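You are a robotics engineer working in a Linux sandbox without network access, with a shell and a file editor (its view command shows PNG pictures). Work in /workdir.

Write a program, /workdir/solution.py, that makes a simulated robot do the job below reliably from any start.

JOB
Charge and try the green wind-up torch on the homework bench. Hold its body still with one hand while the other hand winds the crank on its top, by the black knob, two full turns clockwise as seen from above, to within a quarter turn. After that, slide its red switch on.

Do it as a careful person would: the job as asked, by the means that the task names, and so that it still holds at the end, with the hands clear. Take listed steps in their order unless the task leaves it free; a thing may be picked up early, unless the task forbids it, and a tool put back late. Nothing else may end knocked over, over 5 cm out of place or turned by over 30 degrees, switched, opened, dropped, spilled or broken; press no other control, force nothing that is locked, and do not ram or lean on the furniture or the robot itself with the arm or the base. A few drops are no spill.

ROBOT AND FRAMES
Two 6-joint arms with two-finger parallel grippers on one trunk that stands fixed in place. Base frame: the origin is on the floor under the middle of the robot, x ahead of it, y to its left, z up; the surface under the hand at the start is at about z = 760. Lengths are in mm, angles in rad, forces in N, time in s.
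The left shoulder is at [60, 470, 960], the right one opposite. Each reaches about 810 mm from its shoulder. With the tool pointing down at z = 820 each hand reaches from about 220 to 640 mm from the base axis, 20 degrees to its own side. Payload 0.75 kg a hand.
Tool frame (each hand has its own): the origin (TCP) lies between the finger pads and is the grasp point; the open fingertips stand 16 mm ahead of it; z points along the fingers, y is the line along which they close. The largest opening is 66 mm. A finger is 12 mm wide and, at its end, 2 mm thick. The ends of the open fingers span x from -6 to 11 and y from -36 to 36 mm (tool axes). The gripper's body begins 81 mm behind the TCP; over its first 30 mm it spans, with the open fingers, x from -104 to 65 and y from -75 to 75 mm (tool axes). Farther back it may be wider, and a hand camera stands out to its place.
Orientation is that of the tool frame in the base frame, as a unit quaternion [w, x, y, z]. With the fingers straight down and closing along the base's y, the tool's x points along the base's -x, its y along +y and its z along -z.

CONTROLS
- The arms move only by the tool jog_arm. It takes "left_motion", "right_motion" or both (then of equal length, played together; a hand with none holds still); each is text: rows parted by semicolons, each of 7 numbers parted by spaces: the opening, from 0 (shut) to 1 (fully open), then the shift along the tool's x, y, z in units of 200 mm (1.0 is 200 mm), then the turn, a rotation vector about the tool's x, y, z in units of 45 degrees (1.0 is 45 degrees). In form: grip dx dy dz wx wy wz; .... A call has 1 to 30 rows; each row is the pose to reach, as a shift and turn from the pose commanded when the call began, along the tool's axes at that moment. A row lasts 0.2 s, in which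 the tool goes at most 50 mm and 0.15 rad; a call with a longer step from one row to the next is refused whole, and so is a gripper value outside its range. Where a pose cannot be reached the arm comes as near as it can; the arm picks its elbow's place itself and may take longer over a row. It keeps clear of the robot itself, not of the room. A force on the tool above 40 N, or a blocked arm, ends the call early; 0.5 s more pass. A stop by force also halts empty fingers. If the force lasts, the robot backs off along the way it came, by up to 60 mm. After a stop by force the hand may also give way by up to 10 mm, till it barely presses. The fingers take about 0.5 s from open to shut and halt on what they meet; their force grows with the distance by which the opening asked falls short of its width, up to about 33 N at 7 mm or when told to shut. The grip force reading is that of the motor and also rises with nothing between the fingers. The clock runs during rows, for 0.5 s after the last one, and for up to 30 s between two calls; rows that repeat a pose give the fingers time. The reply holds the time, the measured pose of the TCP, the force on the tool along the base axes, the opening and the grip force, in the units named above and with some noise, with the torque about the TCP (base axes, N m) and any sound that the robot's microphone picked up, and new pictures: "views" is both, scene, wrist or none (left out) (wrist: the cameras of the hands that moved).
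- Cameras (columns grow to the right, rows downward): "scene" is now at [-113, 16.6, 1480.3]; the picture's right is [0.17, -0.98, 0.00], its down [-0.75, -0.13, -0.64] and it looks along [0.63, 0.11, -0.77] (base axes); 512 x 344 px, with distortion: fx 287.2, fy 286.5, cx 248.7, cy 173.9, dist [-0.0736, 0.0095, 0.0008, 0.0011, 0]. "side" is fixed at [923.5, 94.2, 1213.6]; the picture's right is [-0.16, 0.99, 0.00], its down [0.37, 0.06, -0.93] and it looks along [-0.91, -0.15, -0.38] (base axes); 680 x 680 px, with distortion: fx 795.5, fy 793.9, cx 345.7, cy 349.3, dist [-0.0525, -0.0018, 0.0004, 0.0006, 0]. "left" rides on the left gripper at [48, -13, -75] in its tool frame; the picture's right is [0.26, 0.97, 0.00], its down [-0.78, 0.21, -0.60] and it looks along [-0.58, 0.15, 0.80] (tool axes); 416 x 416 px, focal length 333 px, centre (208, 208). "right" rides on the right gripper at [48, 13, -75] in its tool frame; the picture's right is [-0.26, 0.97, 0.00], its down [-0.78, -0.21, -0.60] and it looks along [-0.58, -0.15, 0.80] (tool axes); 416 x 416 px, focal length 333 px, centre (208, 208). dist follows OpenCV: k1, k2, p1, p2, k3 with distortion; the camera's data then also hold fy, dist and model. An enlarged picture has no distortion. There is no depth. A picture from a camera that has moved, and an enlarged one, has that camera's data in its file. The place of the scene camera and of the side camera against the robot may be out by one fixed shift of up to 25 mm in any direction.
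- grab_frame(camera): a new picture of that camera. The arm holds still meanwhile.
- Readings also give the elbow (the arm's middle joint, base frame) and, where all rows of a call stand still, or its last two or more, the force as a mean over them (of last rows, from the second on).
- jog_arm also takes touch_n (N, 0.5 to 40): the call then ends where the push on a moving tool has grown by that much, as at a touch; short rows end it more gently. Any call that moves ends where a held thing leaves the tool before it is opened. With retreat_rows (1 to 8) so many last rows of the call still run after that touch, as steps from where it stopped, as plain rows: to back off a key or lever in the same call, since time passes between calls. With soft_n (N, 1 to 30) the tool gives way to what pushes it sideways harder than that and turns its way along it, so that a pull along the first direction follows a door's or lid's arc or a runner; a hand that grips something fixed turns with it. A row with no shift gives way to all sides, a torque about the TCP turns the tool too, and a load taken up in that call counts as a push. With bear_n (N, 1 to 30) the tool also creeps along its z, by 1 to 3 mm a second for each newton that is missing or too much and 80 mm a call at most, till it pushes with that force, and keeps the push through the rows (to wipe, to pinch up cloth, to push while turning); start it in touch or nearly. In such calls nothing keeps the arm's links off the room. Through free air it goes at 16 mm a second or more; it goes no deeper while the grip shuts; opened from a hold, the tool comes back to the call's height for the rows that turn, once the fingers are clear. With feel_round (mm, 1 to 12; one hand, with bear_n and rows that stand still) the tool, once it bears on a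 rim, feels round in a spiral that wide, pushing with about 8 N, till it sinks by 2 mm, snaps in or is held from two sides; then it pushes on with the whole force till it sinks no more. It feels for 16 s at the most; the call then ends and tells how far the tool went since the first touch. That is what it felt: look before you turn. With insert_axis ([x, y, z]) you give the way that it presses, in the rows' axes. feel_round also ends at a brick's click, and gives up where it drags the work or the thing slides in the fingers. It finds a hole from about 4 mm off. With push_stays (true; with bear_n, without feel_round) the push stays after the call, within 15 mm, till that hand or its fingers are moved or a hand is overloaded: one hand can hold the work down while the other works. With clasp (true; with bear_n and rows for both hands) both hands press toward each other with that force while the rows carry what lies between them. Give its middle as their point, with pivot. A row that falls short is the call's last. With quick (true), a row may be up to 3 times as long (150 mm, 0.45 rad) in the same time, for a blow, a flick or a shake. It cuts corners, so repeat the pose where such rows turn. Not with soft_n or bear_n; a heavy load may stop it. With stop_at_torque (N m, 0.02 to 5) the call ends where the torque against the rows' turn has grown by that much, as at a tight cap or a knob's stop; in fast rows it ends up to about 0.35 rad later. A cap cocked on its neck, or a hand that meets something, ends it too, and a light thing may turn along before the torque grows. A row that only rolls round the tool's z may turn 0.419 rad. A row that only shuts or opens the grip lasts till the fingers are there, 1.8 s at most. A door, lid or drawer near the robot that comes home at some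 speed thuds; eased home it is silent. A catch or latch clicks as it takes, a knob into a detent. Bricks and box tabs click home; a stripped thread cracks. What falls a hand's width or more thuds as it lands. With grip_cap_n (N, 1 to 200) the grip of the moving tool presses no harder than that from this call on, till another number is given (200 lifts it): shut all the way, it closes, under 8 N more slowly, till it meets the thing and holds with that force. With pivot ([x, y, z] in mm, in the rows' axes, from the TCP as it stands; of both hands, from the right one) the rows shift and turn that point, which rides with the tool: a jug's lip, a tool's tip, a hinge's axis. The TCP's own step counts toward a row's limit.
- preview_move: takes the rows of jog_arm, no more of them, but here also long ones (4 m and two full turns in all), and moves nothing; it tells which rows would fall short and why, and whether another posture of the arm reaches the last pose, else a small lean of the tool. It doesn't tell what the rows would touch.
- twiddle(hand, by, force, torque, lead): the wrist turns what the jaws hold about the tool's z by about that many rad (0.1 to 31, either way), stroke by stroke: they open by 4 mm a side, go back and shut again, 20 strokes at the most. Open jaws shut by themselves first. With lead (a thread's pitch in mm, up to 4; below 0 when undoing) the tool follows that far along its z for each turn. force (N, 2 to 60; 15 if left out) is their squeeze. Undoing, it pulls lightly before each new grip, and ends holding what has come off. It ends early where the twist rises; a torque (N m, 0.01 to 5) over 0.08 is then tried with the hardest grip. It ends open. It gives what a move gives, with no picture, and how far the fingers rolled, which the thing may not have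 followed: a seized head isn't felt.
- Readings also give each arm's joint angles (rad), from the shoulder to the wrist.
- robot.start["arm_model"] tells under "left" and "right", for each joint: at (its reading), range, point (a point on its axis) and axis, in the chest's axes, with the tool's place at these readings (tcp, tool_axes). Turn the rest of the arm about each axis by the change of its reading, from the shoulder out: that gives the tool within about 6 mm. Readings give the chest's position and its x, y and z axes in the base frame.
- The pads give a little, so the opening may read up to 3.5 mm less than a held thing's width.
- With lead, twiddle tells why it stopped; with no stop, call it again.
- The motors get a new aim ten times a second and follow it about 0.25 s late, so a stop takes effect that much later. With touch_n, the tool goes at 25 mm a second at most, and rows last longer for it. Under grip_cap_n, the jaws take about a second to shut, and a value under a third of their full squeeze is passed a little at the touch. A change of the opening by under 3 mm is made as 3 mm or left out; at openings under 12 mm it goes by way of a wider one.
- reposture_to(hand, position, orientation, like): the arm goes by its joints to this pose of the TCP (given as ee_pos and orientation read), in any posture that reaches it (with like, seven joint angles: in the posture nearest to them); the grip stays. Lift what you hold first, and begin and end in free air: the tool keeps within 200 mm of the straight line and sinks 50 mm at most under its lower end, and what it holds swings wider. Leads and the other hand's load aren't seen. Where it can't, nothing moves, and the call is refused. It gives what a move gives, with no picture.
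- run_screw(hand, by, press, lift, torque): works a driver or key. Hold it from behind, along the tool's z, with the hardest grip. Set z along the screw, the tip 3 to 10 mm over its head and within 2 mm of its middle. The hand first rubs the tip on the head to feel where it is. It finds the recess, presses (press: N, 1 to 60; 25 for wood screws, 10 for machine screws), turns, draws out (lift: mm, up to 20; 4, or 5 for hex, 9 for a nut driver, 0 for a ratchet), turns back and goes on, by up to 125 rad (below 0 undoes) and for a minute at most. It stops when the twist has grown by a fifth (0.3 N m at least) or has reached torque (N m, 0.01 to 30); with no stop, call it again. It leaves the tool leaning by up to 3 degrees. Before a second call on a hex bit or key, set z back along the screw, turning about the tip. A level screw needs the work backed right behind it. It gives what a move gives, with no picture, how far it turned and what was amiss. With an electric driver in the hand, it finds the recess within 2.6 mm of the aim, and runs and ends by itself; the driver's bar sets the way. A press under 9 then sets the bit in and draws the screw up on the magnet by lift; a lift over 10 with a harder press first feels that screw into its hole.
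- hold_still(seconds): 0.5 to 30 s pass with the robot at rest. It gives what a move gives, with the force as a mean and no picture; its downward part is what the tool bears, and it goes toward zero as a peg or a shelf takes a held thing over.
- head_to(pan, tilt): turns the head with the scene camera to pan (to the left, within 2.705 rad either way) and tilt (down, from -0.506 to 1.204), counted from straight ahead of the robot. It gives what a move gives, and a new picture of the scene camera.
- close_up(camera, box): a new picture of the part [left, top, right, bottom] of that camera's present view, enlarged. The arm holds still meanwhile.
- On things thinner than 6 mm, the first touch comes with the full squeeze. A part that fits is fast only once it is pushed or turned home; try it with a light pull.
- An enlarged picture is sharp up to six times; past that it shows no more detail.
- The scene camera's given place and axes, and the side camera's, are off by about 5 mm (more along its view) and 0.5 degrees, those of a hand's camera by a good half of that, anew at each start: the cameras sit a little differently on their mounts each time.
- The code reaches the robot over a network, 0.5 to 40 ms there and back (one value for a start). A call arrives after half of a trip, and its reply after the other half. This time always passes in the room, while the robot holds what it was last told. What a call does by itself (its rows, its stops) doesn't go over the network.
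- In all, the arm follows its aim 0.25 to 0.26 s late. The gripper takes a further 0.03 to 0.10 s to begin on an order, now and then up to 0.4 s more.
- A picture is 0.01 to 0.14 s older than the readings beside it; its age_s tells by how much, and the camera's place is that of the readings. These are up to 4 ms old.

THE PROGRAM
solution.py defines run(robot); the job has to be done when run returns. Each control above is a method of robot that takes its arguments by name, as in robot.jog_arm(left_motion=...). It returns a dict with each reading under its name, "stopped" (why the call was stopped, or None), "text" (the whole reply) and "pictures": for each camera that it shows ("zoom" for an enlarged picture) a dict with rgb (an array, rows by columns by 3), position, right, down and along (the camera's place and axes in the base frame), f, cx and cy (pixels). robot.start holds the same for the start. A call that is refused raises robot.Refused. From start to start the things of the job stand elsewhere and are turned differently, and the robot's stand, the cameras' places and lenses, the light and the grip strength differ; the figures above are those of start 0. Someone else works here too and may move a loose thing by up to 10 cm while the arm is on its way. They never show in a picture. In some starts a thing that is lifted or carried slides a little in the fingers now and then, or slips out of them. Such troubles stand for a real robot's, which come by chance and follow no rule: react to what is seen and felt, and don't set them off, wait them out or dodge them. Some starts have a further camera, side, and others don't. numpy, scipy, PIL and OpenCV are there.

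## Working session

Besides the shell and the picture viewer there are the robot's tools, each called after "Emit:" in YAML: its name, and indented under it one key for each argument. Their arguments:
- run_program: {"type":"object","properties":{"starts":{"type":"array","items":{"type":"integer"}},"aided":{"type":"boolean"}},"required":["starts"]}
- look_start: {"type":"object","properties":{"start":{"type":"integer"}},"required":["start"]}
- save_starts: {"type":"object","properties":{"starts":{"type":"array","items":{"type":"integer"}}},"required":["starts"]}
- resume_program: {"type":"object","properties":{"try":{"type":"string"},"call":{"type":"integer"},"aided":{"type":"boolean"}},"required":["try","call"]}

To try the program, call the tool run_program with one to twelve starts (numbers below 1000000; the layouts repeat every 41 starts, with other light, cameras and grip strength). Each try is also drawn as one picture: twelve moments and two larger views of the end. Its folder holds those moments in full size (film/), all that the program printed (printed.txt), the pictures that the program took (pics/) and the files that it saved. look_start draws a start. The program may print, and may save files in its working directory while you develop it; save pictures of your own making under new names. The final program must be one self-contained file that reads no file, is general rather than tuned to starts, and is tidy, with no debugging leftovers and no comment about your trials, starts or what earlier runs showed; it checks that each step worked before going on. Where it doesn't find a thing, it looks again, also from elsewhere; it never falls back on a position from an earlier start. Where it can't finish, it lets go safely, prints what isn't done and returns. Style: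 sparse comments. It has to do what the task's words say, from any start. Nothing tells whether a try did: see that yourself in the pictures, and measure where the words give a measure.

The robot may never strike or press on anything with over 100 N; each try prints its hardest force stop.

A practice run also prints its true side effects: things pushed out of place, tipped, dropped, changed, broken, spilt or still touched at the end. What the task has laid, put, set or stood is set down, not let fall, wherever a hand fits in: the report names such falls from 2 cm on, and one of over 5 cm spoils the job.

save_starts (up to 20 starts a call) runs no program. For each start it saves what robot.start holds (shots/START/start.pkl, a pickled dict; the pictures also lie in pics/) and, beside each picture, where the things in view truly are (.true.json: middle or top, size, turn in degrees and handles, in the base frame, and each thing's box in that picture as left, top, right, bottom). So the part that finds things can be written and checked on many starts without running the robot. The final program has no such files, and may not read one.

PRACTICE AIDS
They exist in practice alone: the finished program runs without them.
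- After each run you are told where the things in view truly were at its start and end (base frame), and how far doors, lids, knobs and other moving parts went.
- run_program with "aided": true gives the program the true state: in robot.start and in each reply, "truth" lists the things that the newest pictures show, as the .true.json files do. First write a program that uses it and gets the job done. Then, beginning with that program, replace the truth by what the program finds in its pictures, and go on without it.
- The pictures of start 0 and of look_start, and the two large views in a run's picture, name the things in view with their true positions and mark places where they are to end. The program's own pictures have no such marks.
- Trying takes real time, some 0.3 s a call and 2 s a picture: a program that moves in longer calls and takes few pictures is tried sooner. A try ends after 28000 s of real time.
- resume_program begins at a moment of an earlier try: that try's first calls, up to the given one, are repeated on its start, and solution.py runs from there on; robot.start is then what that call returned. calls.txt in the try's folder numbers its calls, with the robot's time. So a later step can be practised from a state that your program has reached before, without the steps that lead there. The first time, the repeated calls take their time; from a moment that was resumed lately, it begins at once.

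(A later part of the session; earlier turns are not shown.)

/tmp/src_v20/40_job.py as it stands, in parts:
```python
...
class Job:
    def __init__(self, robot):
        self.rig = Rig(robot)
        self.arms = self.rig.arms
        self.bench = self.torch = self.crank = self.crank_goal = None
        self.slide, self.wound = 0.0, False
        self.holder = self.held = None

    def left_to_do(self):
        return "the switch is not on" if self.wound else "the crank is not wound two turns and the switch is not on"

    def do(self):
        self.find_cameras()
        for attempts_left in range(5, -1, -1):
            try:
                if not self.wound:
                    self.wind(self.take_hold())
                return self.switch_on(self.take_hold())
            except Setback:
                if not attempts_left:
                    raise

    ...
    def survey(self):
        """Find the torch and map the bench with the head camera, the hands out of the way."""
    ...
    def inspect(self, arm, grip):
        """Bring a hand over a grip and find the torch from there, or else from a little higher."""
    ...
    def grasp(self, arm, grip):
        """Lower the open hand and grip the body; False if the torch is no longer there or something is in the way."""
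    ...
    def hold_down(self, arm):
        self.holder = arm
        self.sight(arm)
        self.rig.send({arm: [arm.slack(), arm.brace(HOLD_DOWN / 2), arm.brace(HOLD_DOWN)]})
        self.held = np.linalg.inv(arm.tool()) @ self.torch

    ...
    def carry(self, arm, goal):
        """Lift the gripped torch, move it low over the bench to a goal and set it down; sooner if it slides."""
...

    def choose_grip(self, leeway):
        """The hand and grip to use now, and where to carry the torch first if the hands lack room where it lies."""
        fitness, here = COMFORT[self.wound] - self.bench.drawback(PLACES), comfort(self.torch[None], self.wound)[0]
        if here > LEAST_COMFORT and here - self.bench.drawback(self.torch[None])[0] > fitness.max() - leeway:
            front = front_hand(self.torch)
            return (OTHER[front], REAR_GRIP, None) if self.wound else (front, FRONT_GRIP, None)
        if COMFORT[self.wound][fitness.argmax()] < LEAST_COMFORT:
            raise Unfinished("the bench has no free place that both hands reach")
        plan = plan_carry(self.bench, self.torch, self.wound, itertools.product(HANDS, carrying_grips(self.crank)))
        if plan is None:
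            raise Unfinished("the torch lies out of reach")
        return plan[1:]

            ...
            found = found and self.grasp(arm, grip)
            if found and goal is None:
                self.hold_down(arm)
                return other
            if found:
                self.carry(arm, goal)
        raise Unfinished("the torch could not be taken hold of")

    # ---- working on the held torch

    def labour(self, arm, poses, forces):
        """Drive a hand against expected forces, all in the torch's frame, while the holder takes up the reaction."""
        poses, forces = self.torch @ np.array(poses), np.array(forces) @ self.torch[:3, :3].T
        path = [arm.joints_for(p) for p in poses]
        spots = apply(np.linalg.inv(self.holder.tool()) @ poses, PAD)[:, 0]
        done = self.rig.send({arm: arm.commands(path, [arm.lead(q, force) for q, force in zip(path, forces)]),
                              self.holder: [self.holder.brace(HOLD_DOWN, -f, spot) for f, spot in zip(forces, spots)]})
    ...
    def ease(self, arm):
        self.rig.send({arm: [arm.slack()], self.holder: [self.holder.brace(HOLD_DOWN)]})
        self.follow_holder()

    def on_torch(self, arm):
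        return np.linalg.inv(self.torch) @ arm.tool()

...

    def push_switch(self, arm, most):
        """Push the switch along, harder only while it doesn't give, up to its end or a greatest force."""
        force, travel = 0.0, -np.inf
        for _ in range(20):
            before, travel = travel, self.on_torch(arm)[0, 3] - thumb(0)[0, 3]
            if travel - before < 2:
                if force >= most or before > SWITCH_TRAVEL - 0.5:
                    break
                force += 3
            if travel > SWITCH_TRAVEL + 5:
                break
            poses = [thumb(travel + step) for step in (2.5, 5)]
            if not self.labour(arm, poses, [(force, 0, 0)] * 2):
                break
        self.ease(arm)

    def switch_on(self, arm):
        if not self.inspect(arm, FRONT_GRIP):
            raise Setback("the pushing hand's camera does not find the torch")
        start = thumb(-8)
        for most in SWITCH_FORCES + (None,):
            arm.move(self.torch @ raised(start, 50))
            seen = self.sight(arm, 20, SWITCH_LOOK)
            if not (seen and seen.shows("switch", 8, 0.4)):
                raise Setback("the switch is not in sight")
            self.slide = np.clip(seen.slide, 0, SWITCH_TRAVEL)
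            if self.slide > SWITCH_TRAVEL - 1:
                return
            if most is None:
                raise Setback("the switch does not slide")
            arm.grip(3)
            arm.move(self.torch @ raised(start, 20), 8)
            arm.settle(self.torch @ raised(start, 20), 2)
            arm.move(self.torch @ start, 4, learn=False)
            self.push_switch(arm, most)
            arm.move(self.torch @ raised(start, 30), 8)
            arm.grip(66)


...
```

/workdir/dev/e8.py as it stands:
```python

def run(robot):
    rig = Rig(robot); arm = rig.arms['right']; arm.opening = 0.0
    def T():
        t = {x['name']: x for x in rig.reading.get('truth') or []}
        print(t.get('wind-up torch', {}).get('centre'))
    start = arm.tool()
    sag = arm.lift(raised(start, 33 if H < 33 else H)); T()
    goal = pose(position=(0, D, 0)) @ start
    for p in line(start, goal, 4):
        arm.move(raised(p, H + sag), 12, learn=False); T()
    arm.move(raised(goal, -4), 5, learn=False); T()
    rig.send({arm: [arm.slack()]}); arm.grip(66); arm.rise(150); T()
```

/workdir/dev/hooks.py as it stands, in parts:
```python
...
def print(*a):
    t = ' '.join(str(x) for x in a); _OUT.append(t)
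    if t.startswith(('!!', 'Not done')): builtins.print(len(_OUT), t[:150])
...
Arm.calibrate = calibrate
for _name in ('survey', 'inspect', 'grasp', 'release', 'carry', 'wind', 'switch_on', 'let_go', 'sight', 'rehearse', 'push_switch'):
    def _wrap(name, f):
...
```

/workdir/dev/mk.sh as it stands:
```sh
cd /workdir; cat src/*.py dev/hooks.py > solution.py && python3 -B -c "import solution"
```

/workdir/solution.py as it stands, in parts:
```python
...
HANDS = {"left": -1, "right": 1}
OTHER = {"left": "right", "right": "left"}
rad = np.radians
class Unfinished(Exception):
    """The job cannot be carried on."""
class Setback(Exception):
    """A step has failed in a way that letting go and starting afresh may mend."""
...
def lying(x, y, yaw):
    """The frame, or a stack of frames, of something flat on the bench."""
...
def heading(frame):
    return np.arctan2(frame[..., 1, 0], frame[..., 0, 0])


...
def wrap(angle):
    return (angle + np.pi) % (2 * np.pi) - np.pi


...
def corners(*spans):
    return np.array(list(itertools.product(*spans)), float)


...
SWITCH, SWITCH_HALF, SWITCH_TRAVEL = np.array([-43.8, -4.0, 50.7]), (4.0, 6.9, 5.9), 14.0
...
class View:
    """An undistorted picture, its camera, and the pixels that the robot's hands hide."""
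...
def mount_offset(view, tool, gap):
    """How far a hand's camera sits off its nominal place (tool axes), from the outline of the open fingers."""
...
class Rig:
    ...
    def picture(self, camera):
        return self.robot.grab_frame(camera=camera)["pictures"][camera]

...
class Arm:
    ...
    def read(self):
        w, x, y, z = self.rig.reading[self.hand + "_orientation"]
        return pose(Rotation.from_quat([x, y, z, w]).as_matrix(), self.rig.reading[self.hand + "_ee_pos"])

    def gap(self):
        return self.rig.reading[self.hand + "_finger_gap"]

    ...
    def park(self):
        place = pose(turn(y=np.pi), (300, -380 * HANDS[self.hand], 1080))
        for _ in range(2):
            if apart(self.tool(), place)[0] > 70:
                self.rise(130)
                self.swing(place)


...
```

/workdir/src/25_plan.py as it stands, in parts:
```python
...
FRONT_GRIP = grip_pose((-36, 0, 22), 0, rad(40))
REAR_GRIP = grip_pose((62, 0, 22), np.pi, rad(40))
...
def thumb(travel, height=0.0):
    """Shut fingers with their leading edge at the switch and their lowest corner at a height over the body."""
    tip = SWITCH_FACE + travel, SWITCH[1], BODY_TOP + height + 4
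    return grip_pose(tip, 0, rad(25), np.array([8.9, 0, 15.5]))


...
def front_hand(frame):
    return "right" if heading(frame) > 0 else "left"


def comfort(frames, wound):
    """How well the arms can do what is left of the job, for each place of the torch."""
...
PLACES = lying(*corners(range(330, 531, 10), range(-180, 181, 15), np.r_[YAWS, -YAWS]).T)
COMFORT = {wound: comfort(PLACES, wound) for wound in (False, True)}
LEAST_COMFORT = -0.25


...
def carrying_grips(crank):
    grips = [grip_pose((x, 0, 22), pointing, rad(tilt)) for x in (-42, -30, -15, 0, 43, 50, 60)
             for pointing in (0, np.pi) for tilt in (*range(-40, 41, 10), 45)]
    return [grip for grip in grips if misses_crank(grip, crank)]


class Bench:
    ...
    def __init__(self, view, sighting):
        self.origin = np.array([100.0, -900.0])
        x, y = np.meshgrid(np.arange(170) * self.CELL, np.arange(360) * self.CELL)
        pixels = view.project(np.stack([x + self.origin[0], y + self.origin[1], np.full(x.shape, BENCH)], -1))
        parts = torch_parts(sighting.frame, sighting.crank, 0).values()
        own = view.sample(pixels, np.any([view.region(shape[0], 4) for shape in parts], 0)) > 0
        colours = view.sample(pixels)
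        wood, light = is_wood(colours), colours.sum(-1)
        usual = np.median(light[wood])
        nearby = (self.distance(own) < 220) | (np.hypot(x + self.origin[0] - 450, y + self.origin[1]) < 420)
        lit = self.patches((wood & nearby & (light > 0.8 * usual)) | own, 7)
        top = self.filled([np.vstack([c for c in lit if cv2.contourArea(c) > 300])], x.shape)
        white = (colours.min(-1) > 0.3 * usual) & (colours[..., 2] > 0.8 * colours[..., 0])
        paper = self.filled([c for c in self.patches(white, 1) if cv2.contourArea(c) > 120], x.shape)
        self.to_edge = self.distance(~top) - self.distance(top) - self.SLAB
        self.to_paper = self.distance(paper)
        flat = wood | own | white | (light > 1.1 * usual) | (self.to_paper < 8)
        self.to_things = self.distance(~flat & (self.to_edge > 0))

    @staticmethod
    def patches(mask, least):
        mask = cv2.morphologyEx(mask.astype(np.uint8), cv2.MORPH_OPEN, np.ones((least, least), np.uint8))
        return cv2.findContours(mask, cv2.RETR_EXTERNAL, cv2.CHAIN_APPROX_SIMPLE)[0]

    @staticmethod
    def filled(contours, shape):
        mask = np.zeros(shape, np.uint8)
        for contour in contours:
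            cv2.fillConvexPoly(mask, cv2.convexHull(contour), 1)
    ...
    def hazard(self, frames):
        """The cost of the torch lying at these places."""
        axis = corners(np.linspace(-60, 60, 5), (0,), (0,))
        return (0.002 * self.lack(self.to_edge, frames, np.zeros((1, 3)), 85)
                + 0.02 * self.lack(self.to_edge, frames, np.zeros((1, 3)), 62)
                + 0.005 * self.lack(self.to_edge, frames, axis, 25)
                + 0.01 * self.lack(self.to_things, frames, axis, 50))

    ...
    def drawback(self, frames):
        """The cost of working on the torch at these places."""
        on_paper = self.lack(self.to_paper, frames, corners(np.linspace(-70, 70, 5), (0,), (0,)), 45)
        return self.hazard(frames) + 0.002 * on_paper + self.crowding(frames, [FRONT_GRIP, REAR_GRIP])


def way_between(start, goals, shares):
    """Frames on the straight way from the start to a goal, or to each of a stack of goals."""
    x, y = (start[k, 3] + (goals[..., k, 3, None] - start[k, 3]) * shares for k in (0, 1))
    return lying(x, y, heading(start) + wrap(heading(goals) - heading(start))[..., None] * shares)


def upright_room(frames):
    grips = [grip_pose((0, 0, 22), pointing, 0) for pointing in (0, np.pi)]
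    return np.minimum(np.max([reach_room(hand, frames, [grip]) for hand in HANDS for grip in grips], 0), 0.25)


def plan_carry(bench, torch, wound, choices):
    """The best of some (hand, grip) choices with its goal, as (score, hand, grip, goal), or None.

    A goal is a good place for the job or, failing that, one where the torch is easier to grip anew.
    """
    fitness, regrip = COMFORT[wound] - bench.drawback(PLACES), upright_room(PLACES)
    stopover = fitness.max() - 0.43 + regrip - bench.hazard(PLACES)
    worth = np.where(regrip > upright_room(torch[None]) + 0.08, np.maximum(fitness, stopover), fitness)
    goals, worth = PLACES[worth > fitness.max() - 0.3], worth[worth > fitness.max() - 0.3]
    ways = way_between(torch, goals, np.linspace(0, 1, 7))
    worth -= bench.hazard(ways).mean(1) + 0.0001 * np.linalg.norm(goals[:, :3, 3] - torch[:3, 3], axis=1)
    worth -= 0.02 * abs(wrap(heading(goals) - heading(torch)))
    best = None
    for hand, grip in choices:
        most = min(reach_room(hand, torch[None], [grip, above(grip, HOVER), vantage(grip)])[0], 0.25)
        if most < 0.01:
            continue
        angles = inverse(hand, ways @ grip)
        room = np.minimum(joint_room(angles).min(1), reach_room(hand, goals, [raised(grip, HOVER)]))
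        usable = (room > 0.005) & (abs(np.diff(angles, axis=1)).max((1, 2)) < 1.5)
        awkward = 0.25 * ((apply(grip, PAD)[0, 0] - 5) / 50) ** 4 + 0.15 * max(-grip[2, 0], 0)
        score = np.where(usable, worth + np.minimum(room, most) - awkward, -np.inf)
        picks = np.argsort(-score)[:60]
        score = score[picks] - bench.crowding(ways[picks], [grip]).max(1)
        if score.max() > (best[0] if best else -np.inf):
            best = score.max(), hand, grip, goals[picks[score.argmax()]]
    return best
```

Emit:
resume_program:
  try: "039_start5"
  call: 28
  aided: true

```text
start 5: the program ran to its end; ended at 53 s after 11 calls; force stops 0; side effects: torch was pushed out of place; picture: runs/041_start5/film.png
truly, at the start (base frame, mm): wind-up torch middle [379.0, -461.0, 782.0], turned -39.0 degrees; torch crank middle [394.0, -503.0, 823.0], turned to 0.0 degrees (shut 0.0, open 360.0); wind-up torch switch middle [342.0, -437.0, 811.0], slid to 0.0 (shut 0.0, open 14.0); rubber stamp middle [371.0, -569.0, 794.0], turned -130.0 degrees; reading award middle [127.0, -552.0, 760.0], its own corners [[2.0, -578.0, 760.0], [110.0, -679.0, 760.0], [253.0, -525.0, 760.0], [145.0, -424.0, 760.0]], 100% lying open
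truly, at the end (base frame, mm): wind-up torch middle [457.0, -130.0, 782.0], turned -41.0 degrees; torch crank middle [471.0, -173.0, 823.0], turned to -0.1 degrees (shut 0.0, open 360.0); wind-up torch switch middle [422.0, -105.0, 811.0], slid to 0.0 (shut 0.0, open 14.0); battery tester key middle [727.0, -199.0, 779.0], slid to -0.0 (shut 0.0, open 2.0); bench left drawer middle [663.0, -148.0, 647.0], slid to 0.0 (shut 0.0, open 328.0); battery tester middle [764.0, -191.0, 775.0], turned -135.0 degrees; sums worksheet middle [658.0, -375.0, 760.0], its own corners [[636.0, -248.0, 760.0], [531.0, -353.0, 760.0], [680.0, -501.0, 760.0], [784.0, -397.0, 760.0]], 100% lying open; calculator plus key middle [839.0, -92.0, 776.0], slid to -0.0 (shut 0.0, open 2.0); rechargeable battery middle [814.0, -286.0, 771.0], turned -135.0 degrees; calculator minus key middle [858.0, -109.0, 776.0], slid to -0.0 (shut 0.0, open 2.0); calculator equals key middle [856.0, -73.0, 776.0], slid to -0.0 (shut 0.0, open 2.0); calculator three key middle [875.0, -90.0, 776.0], slid to -0.0 (shut 0.0, open 2.0); calculator times key middle [877.0, -127.0, 776.0], slid to -0.0 (shut 0.0, open 2.0)
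truly, parts that move: torch crank turns from 0 (shut) to 360 (open) degrees: 0 at the start, -0.1 to 0 on the way, -0.1 at the end; wind-up torch switch slides from 0 (shut) to 14 (open) mm: 0 at the start, 0 to 0 on the way, 0 at the end; bench right drawer slides from 0 (shut) to 328 (open) mm: 0 at the start, 0 to 0 on the way, 0 at the end; label maker power key slides from 0 (shut) to 2 (open) mm: -0 at the start, -0 to -0 on the way, -0 at the end; label maker delete key slides from 0 (shut) to 2 (open) mm: -0 at the start, -0 to -0 on the way, -0 at the end; label maker u key slides from 0 (shut) to 2 (open) mm: -0 at the start, -0 to -0 on the way, -0 at the end; label maker l key slides from 0 (shut) to 2 (open) mm: -0 at the start, -0 to -0 on the way, -0 at the end; label maker print key slides from 0 (shut) to 2 (open) mm: -0 at the start, -0 to -0 on the way, -0 at the end
[458.0, -486.0, 843.0]
[457.0, -398.0, 841.0]
[458.0, -310.0, 841.0]
[455.0, -221.0, 838.0]
[456.0, -134.0, 836.0]
[457.0, -131.0, 782.0]
[457.0, -130.0, 782.0]
```

```bash
cd /workdir && (cat src/[123]*.py; echo "H, D = 18, 240"; cat dev/e8.py) > solution.py
```

```text
(no output)
```

Emit:
resume_program:
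  try: "039_start5"
  call: 28
  aided: true

```text
start 5: the program ran to its end; ended at 48 s after 10 calls; force stops 0; side effects: none; picture: runs/042_start5/film.png
truly, at the start (base frame, mm): wind-up torch middle [379.0, -461.0, 782.0], turned -39.0 degrees; torch crank middle [394.0, -503.0, 823.0], turned to 0.0 degrees (shut 0.0, open 360.0); wind-up torch switch middle [342.0, -437.0, 811.0], slid to 0.0 (shut 0.0, open 14.0); rubber stamp middle [371.0, -569.0, 794.0], turned -130.0 degrees; reading award middle [127.0, -552.0, 760.0], its own corners [[2.0, -578.0, 760.0], [110.0, -679.0, 760.0], [253.0, -525.0, 760.0], [145.0, -424.0, 760.0]], 100% lying open
truly, at the end (base frame, mm): wind-up torch middle [457.0, -246.0, 782.0], turned -41.0 degrees; torch crank middle [471.0, -289.0, 823.0], turned to -0.1 degrees (shut 0.0, open 360.0); wind-up torch switch middle [422.0, -220.0, 811.0], slid to 0.0 (shut 0.0, open 14.0); sums worksheet middle [658.0, -375.0, 760.0], its own corners [[636.0, -248.0, 760.0], [531.0, -353.0, 760.0], [680.0, -501.0, 760.0], [784.0, -397.0, 760.0]], 100% lying open; battery tester key middle [727.0, -199.0, 779.0], slid to -0.0 (shut 0.0, open 2.0); battery tester middle [764.0, -191.0, 775.0], turned -135.0 degrees; bench left drawer middle [663.0, -148.0, 647.0], slid to 0.0 (shut 0.0, open 328.0); rubber stamp middle [371.0, -569.0, 794.0], turned -130.0 degrees; alkaline battery middle [846.0, -317.0, 771.0], turned -135.0 degrees; red ink pad middle [421.0, -640.0, 766.0], turned -135.0 degrees; battery tray middle [852.0, -279.0, 767.0], turned -135.0 degrees; rechargeable battery middle [858.0, -242.0, 771.0], turned -135.0 degrees; calculator plus key middle [839.0, -92.0, 776.0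], slid to -0.0 (shut 0.0, open 2.0); calculator minus key middle [858.0, -109.0, 776.0], slid to -0.0 (shut 0.0, open 2.0)
truly, parts that move: torch crank turns from 0 (shut) to 360 (open) degrees: 0 at the start, -0.1 to 0 on the way, -0.1 at the end; wind-up torch switch slides from 0 (shut) to 14 (open) mm: 0 at the start, 0 to 0 on the way, 0 at the end; label maker power key slides from 0 (shut) to 2 (open) mm: -0 at the start, -0 to -0 on the way, -0 at the end; bench right drawer slides from 0 (shut) to 328 (open) mm: 0 at the start, 0 to 0 on the way, 0 at the end; label maker delete key slides from 0 (shut) to 2 (open) mm: -0 at the start, -0 to -0 on the way, -0 at the end; embosser plunger slides from 0 (shut) to 13 (open) mm: -0 at the start, -0 to -0 on the way, -0 at the end; label maker print key slides from 0 (shut) to 2 (open) mm: -0 at the start, -0 to -0 on the way, -0 at the end; embosser arm turns from 0 (shut) to 100 (open) degrees: 0 at the start, 0 to 0 on the way, 0 at the end
[458.0, -486.0, 816.0]
[458.0, -426.0, 798.0]
[457.0, -368.0, 799.0]
[455.0, -307.0, 798.0]
[456.0, -249.0, 796.0]
[457.0, -246.0, 782.0]
[457.0, -246.0, 782.0]
```

```bash
cd /workdir && (cat src/[123]*.py; echo "H, D = 18, 285"; cat dev/e8.py) > solution.py
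```

```text
(no output)
```

Emit:
resume_program:
  try: "039_start5"
  call: 28
  aided: true

```text
start 5: the program ran to its end; ended at 48 s after 10 calls; force stops 0; side effects: none; picture: runs/043_start5/film.png
truly, at the start (base frame, mm): wind-up torch middle [379.0, -461.0, 782.0], turned -39.0 degrees; torch crank middle [394.0, -503.0, 823.0], turned to 0.0 degrees (shut 0.0, open 360.0); wind-up torch switch middle [342.0, -437.0, 811.0], slid to 0.0 (shut 0.0, open 14.0); rubber stamp middle [371.0, -569.0, 794.0], turned -130.0 degrees; reading award middle [127.0, -552.0, 760.0], its own corners [[2.0, -578.0, 760.0], [110.0, -679.0, 760.0], [253.0, -525.0, 760.0], [145.0, -424.0, 760.0]], 100% lying open
truly, at the end (base frame, mm): wind-up torch middle [458.0, -201.0, 782.0], turned -41.0 degrees; torch crank middle [472.0, -243.0, 823.0], turned to -0.1 degrees (shut 0.0, open 360.0); wind-up torch switch middle [423.0, -175.0, 811.0], slid to 0.0 (shut 0.0, open 14.0); battery tester key middle [727.0, -199.0, 779.0], slid to -0.0 (shut 0.0, open 2.0); sums worksheet middle [658.0, -375.0, 760.0], its own corners [[636.0, -248.0, 760.0], [531.0, -353.0, 760.0], [680.0, -501.0, 760.0], [784.0, -397.0, 760.0]], 100% lying open; bench left drawer middle [663.0, -148.0, 647.0], slid to 0.0 (shut 0.0, open 328.0); battery tester middle [764.0, -191.0, 775.0], turned -135.0 degrees; rubber stamp middle [371.0, -569.0, 794.0], turned -130.0 degrees; calculator plus key middle [839.0, -92.0, 776.0], slid to -0.0 (shut 0.0, open 2.0); rechargeable battery middle [858.0, -242.0, 771.0], turned -135.0 degrees; battery tray middle [852.0, -279.0, 767.0], turned -135.0 degrees; alkaline battery middle [846.0, -317.0, 771.0],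 turned -135.0 degrees; calculator minus key middle [858.0, -109.0, 776.0], slid to -0.0 (shut 0.0, open 2.0); calculator equals key middle [856.0, -73.0, 776.0], slid to -0.0 (shut 0.0, open 2.0)
truly, parts that move: torch crank turns from 0 (shut) to 360 (open) degrees: 0 at the start, -0.1 to 0 on the way, -0.1 at the end; wind-up torch switch slides from 0 (shut) to 14 (open) mm: 0 at the start, 0 to 0 on the way, 0 at the end; label maker power key slides from 0 (shut) to 2 (open) mm: -0 at the start, -0 to -0 on the way, -0 at the end; bench right drawer slides from 0 (shut) to 328 (open) mm: 0 at the start, 0 to 0 on the way, 0 at the end; label maker delete key slides from 0 (shut) to 2 (open) mm: -0 at the start, -0 to -0 on the way, -0 at the end; embosser plunger slides from 0 (shut) to 13 (open) mm: -0 at the start, -0 to -0 on the way, -0 at the end; label maker print key slides from 0 (shut) to 2 (open) mm: -0 at the start, -0 to -0 on the way, -0 at the end; embosser arm turns from 0 (shut) to 100 (open) degrees: 0 at the start, 0 to 0 on the way, 0 at the end
[459.0, -486.0, 817.0]
[458.0, -415.0, 798.0]
[456.0, -346.0, 798.0]
[456.0, -274.0, 796.0]
[456.0, -204.0, 794.0]
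[458.0, -201.0, 782.0]
[458.0, -201.0, 782.0]
```

```bash
cd /workdir && python3 - <<'EOF'
p='src/25_plan.py'; s=open(p).read()
old=s[s.index('def plan_carry('):s.index('    ways = way_between(torch, goals')]
new='''def straying(frames, home):
    return np.linalg.norm(frames[..., :2, 3] - home[:2, 3], axis=-1)


def work_goals(bench, torch, home, wound):
    """Good places for the next step or, failing that, for gripping the torch anew, with their worth."""
    fitness, regrip = COMFORT[wound] - bench.drawback(PLACES), upright_room(PLACES)
    stopover = fitness.max() - 0.43 + regrip - bench.hazard(PLACES)
    worth = np.where(regrip > upright_room(torch[None]) + 0.08, np.maximum(fitness, stopover), fitness)
    good = worth > fitness.max() - 0.3
    return PLACES[good], (worth - 0.08 * (straying(PLACES, home) > NEAR_HOME - 20))[good]


def home_goals(bench, home):
    """Places at or near the one where the torch was found, with their worth."""
    x, y, yaw = corners(range(-105, 106, 35), range(-105, 106, 35), rad(np.arange(-180, 180, 30))).T
    goals = lying(home[0, 3] + x, home[1, 3] + y, heading(home) + yaw)
    return goals, -0.001 * np.hypot(x, y) - 0.03 * abs(yaw) - bench.hazard(goals)


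def plan_carry(bench, torch, goals, worth, choices):
    """The best of some (hand, grip) choices with its goal, as (score, hand, grip, goal), or None."""
'''
s=s.replace(old,new)
s=s.replace('''    worth -= bench.hazard(ways).mean(1) + 0.0001 * np.linalg.norm(goals[:, :3, 3] - torch[:3, 3], axis=1)
    worth -= 0.02 * abs(wrap(heading(goals) - heading(torch)))
''','''    effort = 0.0001 * straying(goals, torch) + 0.02 * abs(wrap(heading(goals) - heading(torch)))
    worth = worth - effort - bench.hazard(ways).mean(1)
''')
s=s.replace("LEAST_COMFORT = -0.25\n","LEAST_COMFORT, NEAR_HOME = -0.25, 200.0\n")
s=s.replace('''        self.origin = np.array([100.0, -900.0])
''','''        self.origin, self.landmark = np.array([100.0, -900.0]), sighting.frame[:2, 3]
''')
s=s.replace('''    @staticmethod
    def patches(''','''    def align(self, torch):
        """Shift the plan, once, to where a hand's camera places the torch, which it does better than the head's."""
        if self.landmark is not None:
            self.origin, self.landmark = self.origin + torch[:2, 3] - self.landmark, None

    @staticmethod
    def patches(''')
open(p,'w').write(s)

p='src/40_job.py'; s=open(p).read()
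old=s[s.index('    def choose_grip('):s.index('    # ---- working on the held torch')]
new='''    def grip_body(self, hand, grip):
        """Grip the torch with one hand, the other out of the way; False if that fails."""
        self.arms[OTHER[hand]].park()
        if not self.inspect(self.arms[hand], grip):
            return False
        self.bench.align(self.torch)
        return self.grasp(self.arms[hand], grip)

    def plan(self, choices):
        home = self.torch if self.home is None else self.home
        goals = home_goals(self.bench, home) if self.lit else work_goals(self.bench, self.torch, home, self.wound)
        return plan_carry(self.bench, self.torch, *goals, choices)

    def relocate(self):
        """Carry the torch towards where it is wanted next; False if it could not be gripped."""
        plan = self.plan(itertools.product(HANDS, carrying_grips(self.crank)))
        if plan is None:
            raise Unfinished("the torch lies out of reach")
        _, hand, grip, _ = plan
        if not self.grip_body(hand, grip):
            return False
        if self.home is None:
            self.home = self.torch
        self.carry(self.arms[hand], (self.plan([(hand, grip)]) or plan)[-1])
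        return True

    def lies_well(self, leeway):
        """Whether the hands have about as much room at the torch as anywhere on the bench."""
        fitness, here = COMFORT[self.wound] - self.bench.drawback(PLACES), comfort(self.torch[None], self.wound)[0]
        if max(here, COMFORT[self.wound][fitness.argmax()]) < LEAST_COMFORT:
            raise Unfinished("the bench has no free place that both hands reach")
        return here > LEAST_COMFORT and here - self.bench.drawback(self.torch[None])[0] > fitness.max() - leeway

    def take_hold(self):
        """Have one hand hold the body down, at a place where the other can do the next step; gives that other arm."""
        carried = False
        for attempt in range(10):
            if not carried:
                self.survey()
            front = front_hand(self.torch)
            hand, grip = (OTHER[front], REAR_GRIP) if self.wound else (front, FRONT_GRIP)
            if not self.lies_well((0.2 if self.wound else 0.07) + 0.02 * attempt):
                carried = self.relocate()
            elif self.grip_body(hand, grip):
                self.hold_down(self.arms[hand])
                return self.arms[OTHER[hand]]
            else:
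                carried = False
        raise Unfinished("the torch could not be taken hold of")

    def finish(self):
        """With the hands clear, see that the switch is still on; take the torch back if it was carried far."""
        for _ in range(6):
            self.survey()
            self.lit = self.slide > SWITCH_TRAVEL / 3
            if not self.lit:
                raise Setback("the switch is off again")
            if self.home is None or straying(self.torch, self.home) < NEAR_HOME:
                return
            self.relocate()
        raise Unfinished("the torch could not be carried")

'''
s=s.replace(old,new)
s=s.replace('''        self.bench = self.torch = self.crank = self.crank_goal = None
        self.slide, self.wound = 0.0, False
''','''        self.bench = self.torch = self.home = self.crank = self.crank_goal = None
        self.slide, self.wound, self.lit = 0.0, False, False
''')
s=s.replace('''        return "the switch is not on" if self.wound else "the crank is not wound two turns and the switch is not on"
''','''        if self.lit:
            return "the torch is wound and on, but not checked or put back"
        return "the switch is not on" if self.wound else "the crank is not wound two turns and the switch is not on"
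''')
s=s.replace('''                return self.switch_on(self.take_hold())
''','''                self.switch_on(self.take_hold())
                return self.finish()
''')
s=s.replace('''            if self.slide > SWITCH_TRAVEL - 1:
                return
''','''            if self.slide > SWITCH_TRAVEL - 1:
                self.lit = True
                return
''')
old=s[s.index('    def push_switch('):s.index('    def switch_on(')]
new='''    def push_switch(self, arm, most):
        """Push the switch along, harder only while it doesn't give, up to its end or a greatest force."""
        self.ease(arm)
        height = np.clip(self.on_torch(arm)[2, 3] - thumb(0)[2, 3], 0, 6)
        force, travel = 0.0, -np.inf
        for _ in range(20):
            before, travel = travel, self.on_torch(arm)[0, 3] - thumb(0)[0, 3]
            if travel - before < 2:
                if force >= most or before > SWITCH_TRAVEL - 0.5:
                    break
                force += 3
            if travel > SWITCH_TRAVEL + 5:
                break
            poses = [thumb(travel + step, height) for step in (2.5, 5)]
            if not self.labour(arm, poses, [(force, 0, 0)] * 2):
                break
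        self.ease(arm)

'''
s=s.replace(old,new)
open(p,'w').write(s)

p='dev/hooks.py'; s=open(p).read()
s=s.replace("'rehearse', 'push_switch')","'rehearse', 'push_switch', 'finish')")
open(p,'w').write(s)
EOF
grep -n " 302.1 s" runs/039_start5/calls.txt
cat > dev/r_switch.py <<'EOF'

def do(self):
    self.find_cameras()
    self.wound = True; self.crank = rad(-103); self.home = HOME
    self.switch_on(self.take_hold())
    self.finish()
Job.do = do
def find_cameras(self):
    for hand, arm in self.arms.items():
        arm.park()
        offset = mount_offset(View(self.rig.picture(hand)), arm.read(), arm.gap())
        if offset is not None: arm.mount = offset
Job.find_cameras = find_cameras
EOF
(cat src/*.py dev/hooks.py; echo "HOME = lying(461, -487, rad(-42))"; cat dev/r_switch.py) > solution.py; python3 -B -c "import solution"
```

```text
241:241 302.1 s jog_arm
```

Emit:
resume_program:
  try: "039_start5"
  call: 241
  aided: true

```text
start 5: the program ran to its end; ended at 412 s after 90 calls; force stops 0; side effects: none; picture: runs/044_start5/film.png
truly, at the start (base frame, mm): wind-up torch middle [379.0, -461.0, 782.0], turned -39.0 degrees; torch crank middle [394.0, -503.0, 823.0], turned to 0.0 degrees (shut 0.0, open 360.0); wind-up torch switch middle [342.0, -437.0, 811.0], slid to 0.0 (shut 0.0, open 14.0); rubber stamp middle [371.0, -569.0, 794.0], turned -130.0 degrees; reading award middle [127.0, -552.0, 760.0], its own corners [[2.0, -578.0, 760.0], [110.0, -679.0, 760.0], [253.0, -525.0, 760.0], [145.0, -424.0, 760.0]], 100% lying open
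truly, at the end (base frame, mm): wind-up torch middle [491.0, -379.0, 782.0], turned -46.0 degrees; torch crank middle [498.0, -419.0, 823.0], turned to 733.1 degrees (shut 0.0, open 360.0); wind-up torch switch middle [468.0, -361.0, 811.0], slid to 14.0 (shut 0.0, open 14.0); rubber stamp middle [371.0, -569.0, 794.0], turned -130.0 degrees; reading award middle [127.0, -552.0, 760.0], its own corners [[2.0, -578.0, 760.0], [110.0, -679.0, 760.0], [253.0, -525.0, 760.0], [145.0, -424.0, 760.0]], 100% lying open; red ink pad middle [421.0, -640.0, 766.0], turned -135.0 degrees
truly, parts that move: torch crank turns from 0 (shut) to 360 (open) degrees: 0 at the start, -0.1 to 733.1 on the way, 733.1 at the end; wind-up torch switch slides from 0 (shut) to 14 (open) mm: 0 at the start, 0 to 14 on the way, 14 at the end; battery tester key slides from 0 (shut) to 2 (open) mm: -0 at the start, -0 to -0 on the way, -0 at the end; bench left drawer slides from 0 (shut) to 328 (open) mm: 0 at the start, 0 to 0 on the way, 0 at the end; calculator plus key slides from 0 (shut) to 2 (open) mm: -0 at the start, -0 to -0 on the way, -0 at the end; calculator equals key slides from 0 (shut) to 2 (open) mm: -0 at the start, -0 to -0 on the way, -0 at the end; calculator minus key slides from 0 (shut) to 2 (open) mm: -0 at the start, -0 to -0 on the way, -0 at the end; calculator zero key slides from 0 (shut) to 2 (open) mm: -0 at the start, -0 to -0 on the way, -0 at the end
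```

```bash
cd /workdir && grep -n -E '^(>>|!!)|SUNK|LABOUR|FIT' runs/044_start5/log.txt | cut -c1-200; echo; grep -n -A22 '>> push_switch' runs/044_start5/log.txt | grep ' r t' | cut -c1-120
```

```text
1:>> survey
2:>> let_go
3:>> release left
4:>> release right
5:FIT 0 [ 480.3 -127.7  763.7] yaw 106.4 tilt [-0.5  0.8] crank -102.6 slide -0.4 [41, 13, 23, 24, 7] [67, 15, 23, 27, 7] [0.5 0.7 0.9 0.3 0.3 0.3 0.7 0.4] g 0.85 0.00 0.7s
6:>> inspect left [71.5 -0.  27.1]/-180/40
11:FIT 1 [ 475.6 -132.2  764.9] yaw 106.9 tilt [0.9 2.8] crank -105.9 slide 0.0 [49, 0, 0, 19, 20] [62, 0, 0, 28, 21] [0.3 0.3 1.1 0.4 1.  0.3 1.  0.5] g 0.96 0.00 0.2s
13:>> grasp left [71.5 -0.  27.1]/-180/40
15:FIT 2 [ 477.8 -133.3  760. ] yaw 106.8 tilt [-0.8 -0.8] crank -103.3 slide 0.0 [75, 0, 0, 32, 22] [75, 0, 0, 39, 23] [0.2 0.1 0.5 0.2 0.4 0.1 0.7 0.5] g 0.96 0.00 0.2s
18:FIT 3 [ 478.9 -130.9  760.2] yaw 107.1 tilt [-1.7 -0.6] crank -103.9 slide 0.0 [67, 0, 0, 6, 27] [82, 0, 0, 10, 27] [0.1 0.2 0.6 0.6 0.5 0.2 0.6 0.5] g 0.94 0.00 0.2s
27:FIT 4 [ 480.9 -133.2  760.8] yaw 107.3 tilt [ 1.  -0.2] crank -103.9 slide 0.0 [75, 0, 0, 0, 0] [75, 0, 0, 0, 0] [0.1 0.2 0.4 0.9 0.4 0.2 4.  0.5] g 0.97 0.00 0.2s
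30:>> switch_on right
31:>> inspect right [-45.5  -0.   27.1]/0/40
36:FIT 5 [ 470.6 -138.6  749.5] yaw 109.7 tilt [-0.8  0.1] crank -103.6 slide 0.6 [66, 15, 30, 6, 6] [67, 20, 30, 8, 9] [0.1 0.1 0.5 0.5 0.6 0.1 0.8 0.3] g 0.84 0.00 0.2s
39:FIT 6 [ 479.1 -131.9  761.4] yaw 107.3 tilt [-0.1  0.8] crank -103.6 slide 1.2 [56, 20, 37, 0, 0] [56, 25, 37, 0, 0] [0.1 0.1 0.5 0.4 0.7 0.2 4.  0.4] g 0.78 0.00 0.2s
46:>> push_switch right
51:    LABOUR f=0.0 err [-1.3 -0.3  1.4] torch [ 479.  -130.7] 107.4 travel -4.6  T [472.0, -135.0, 782.0] yaw 107.0 tilt 0 crank 733.0 sw 0.0
54:    LABOUR f=0.0 err [-1.2  0.3  1.3] torch [ 479.  -130.7] 107.4 travel -0.8  T [472.0, -135.0, 782.0] yaw 107.0 tilt 0 crank 733.0 sw 0.0
57:    LABOUR f=0.0 err [-3.2 -0.7  0.5] torch [ 479.  -130.7] 107.4 travel 1.0  T [472.0, -135.0, 782.0] yaw 107.0 tilt 0 crank 733.0 sw 0.1
60:    LABOUR f=3.0 err [-5.1 -1.4  0.8] torch [ 479.  -130.7] 107.4 travel 0.9  T [472.0, -135.0, 782.0] yaw 107.0 tilt 0 crank 733.0 sw 0.1
63:    LABOUR f=6.0 err [-1.1 -0.2  0.5] torch [ 478.9 -130.7] 107.4 travel 4.8  T [472.0, -135.0, 782.0] yaw 107.0 tilt 0 crank 733.0 sw 3.9
66:    LABOUR f=6.0 err [-0.3 -1.1  1.8] torch [ 478.7 -130.8] 107.3 travel 9.4  T [472.0, -135.0, 782.0] yaw 107.0 tilt 0 crank 733.0 sw 8.5
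69:    LABOUR f=6.0 err [-0.8 -2.1  3.1] torch [ 478.5 -130.8] 107.1 travel 13.7  T [472.0, -135.0, 783.0] yaw 107.0 tilt 0 crank 733.0 sw 12.5
72:    LABOUR f=6.0 err [-3.5 -3.1  3. ] torch [ 478.5 -130.8] 107.1 travel 15.1  T [472.0, -135.0, 783.0] yaw 107.0 tilt 0 crank 733.0 sw 14.0
78:FIT 7 [ 478.2 -130.4  761.3] yaw 107.3 tilt [ 0.4 -0.7] crank -103.6 slide 15.0 [55, 19, 36, 0, 0] [55, 26, 36, 0, 0] [0.2 0.1 0.6 0.4 0.7 0.2 4.  0.4] g 0.75 0.00 0.2s
80:>> finish
81:>> survey
82:>> let_go
83:>> release right
86:>> release left
93:FIT 8 [ 481.3 -126.6  763.6] yaw 107.2 tilt [-0.5  0.9] crank -102.9 slide 13.5 [41, 12, 23, 24, 7] [68, 15, 23, 27, 7] [0.5 0.7 0.9 0.3 0.3 0.3 0.7 0.4] g 0.84 0.00 0.7s
94:>> inspect right [-12.8   0.   32.5]/-180/-10
99:FIT 9 [ 469.6 -138.   752.7] yaw 110.5 tilt [-1.1  1.7] crank -105.2 slide 13.7 [64, 22, 12, 28, 10] [69, 22, 36, 33, 12] [0.4 0.1 0.4 0.3 0.3 0.1 1.  0.4] g 0.88 0.00 0.2s
101:>> grasp right [-12.8   0.   32.5]/-180/-10
103:FIT 10 [ 473.5 -136.1  760.5] yaw 110.6 tilt [-0.3  0.1] crank -106.3 slide 13.5 [85, 25, 0, 40, 11] [85, 32, 0, 46, 19] [0.3 0.1 0.3 0.2 0.2 0.1 0.6 0.3] g 0.90 0.00 0.2s
107:FIT 11 [ 473.5 -136.8  759.9] yaw 110.8 tilt [-0.1 -0.2] crank -106.6 slide 13.4 [106, 25, 0, 40, 7] [106, 43, 0, 63, 31] [0.2 0.  0.1 0.1 0.1 0.1 0.6 0.3] g 0.87 0.00 0.2s
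111:>> carry right [ 496. -382.  760.]/-42/0
112:FIT 12 [ 471.9 -137.8  760.9] yaw 110.5 tilt [ 0.4 -0.3] crank -100.6 slide 13.5 [87, 34, 0, 11, 22] [88, 60, 0, 31, 40] [0.3 0.  0.1 0.1 0.1 0.1 0.9 0.3] g 0.87 0.00 0.2s
116:FIT 13 [ 469.8 -140.   793.3] yaw 110.7 tilt [0.4 0.6] crank -101.0 slide 13.7 [85, 36, 0, 12, 21] [85, 62, 0, 31, 41] [0.3 0.  0.1 0.1 0.1 0.  0.9 0.3] g 0.88 0.00 0.2s
117:    SUNK 0
119:FIT 14 [ 472.8 -191.1  780.4] yaw 80.5 tilt [0.6 1. ] crank -98.6 slide 13.9 [85, 50, 0, 8, 20] [86, 62, 0, 29, 40] [0.3 0.  0.1 0.1 0.1 0.1 1.  0.3] g 0.88 0.00 0.2s
120:    SUNK 0
122:FIT 15 [ 477.  -240.9  782.4] yaw 50.2 tilt [0.6 1. ] crank -104.2 slide 13.8 [87, 49, 0, 19, 24] [87, 58, 0, 32, 42] [0.3 0.  0.1 0.1 0.1 0.  0.7 0.3] g 0.88 0.01 0.2s
123:    SUNK 0.12744284706261172
125:FIT 16 [ 481.6 -289.1  783.5] yaw 19.7 tilt [1.3 0.2] crank -106.3 slide 13.4 [84, 49, 0, 22, 19] [88, 57, 0, 34, 42] [0.3 0.  0.1 0.1 0.1 0.1 0.8 0.3] g 0.89 0.00 0.2s
126:    SUNK 0.12508377111914815
128:FIT 17 [ 486.5 -337.5  784.5] yaw -11.4 tilt [0.9 0.6] crank -102.8 slide 13.5 [81, 49, 0, 15, 21] [87, 56, 0, 31, 41] [0.3 0.  0.1 0.1 0.1 0.1 0.9 0.3] g 0.88 0.01 0.3s
129:    SUNK 0
131:FIT 18 [ 495.  -383.2  785.5] yaw -42.2 tilt [0.9 0.1] crank -104.6 slide 13.5 [82, 47, 0, 11, 24] [86, 56, 0, 33, 41] [0.3 0.  0.1 0.1 0.1 0.  0.8 0.3] g 0.88 0.00 0.2s
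132:    SUNK 0
134:>> release right
139:>> survey
140:>> let_go
141:>> release left
142:>> release right
145:FIT 19 [ 505.  -377.1  760.3] yaw -46.5 tilt [-1.1 -0.3] crank -102.9 slide 13.6 [31, 16, 2, 24, 9] [53, 16, 19, 28, 9] [1.1 0.3 1.  0.2 0.3 0.2 1.  0.7] g 0.87 0.00 0.7s
146:>> let_go
147:>> release left
148:>> release right

47-  r t=338.7 rows=1 tool=[ 503.4 -197.1  824.6] lag=[ 0  0 12 -6  0  1] F=[-5.4, -1.5, -2.3] gap=2.6/0.0   T [472.0, -
49-  r t=339.6 rows=2 tool=[ 503.2 -193.3  826. ] lag=[ -5 -22  18  -1   0  -7] F=[-16.7, -6.9, 2.3] gap=2.6/0.1   T [47
52-  r t=340.5 rows=2 tool=[ 501.5 -189.9  825.9] lag=[ -5 -22  17  -2   0  -6] F=[-13.6, -6.5, 3.7] gap=2.6/0.0   T [47
55-  r t=341.4 rows=2 tool=[ 501.9 -187.9  825.1] lag=[ -8 -20  17  -4  -1  -4] F=[-17.4, -9.1, 2.4] gap=2.6/0.1   T [47
58-  r t=342.4 rows=2 tool=[ 502.6 -187.8  825.4] lag=[-19 -19  16 -17  -1  -4] F=[-10.2, -10.4, 3.2] gap=2.6/0.1   T [4
61-  r t=343.3 rows=2 tool=[ 500.1 -184.4  825.1] lag=[-20 -20  19 -20  -3  -6] F=[-15.1, -11.8, 2.0] gap=2.6/0.2   T [4
64-  r t=344.2 rows=2 tool=[ 499.3 -179.9  826.4] lag=[-19 -18   9 -21   5  -1] F=[-9.7, -10.7, 2.8] gap=2.6/0.1   T [47
67-  r t=345.1 rows=2 tool=[ 498.7 -175.6  827.7] lag=[-21  18  12 -18   2  -3] F=[-2.4, -7.0, -6.4] gap=2.6/0.0   T [47
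```

```bash
cd /workdir && sh dev/mk.sh && rm -rf /tmp/src_v21 && cp -r src /tmp/src_v21 && python3 -c "print([82+l for l in (3,6,8,11,12,13,14,15,17,18,19,20)])"
```

```text
[85, 88, 90, 93, 94, 95, 96, 97, 99, 100, 101, 102]
```

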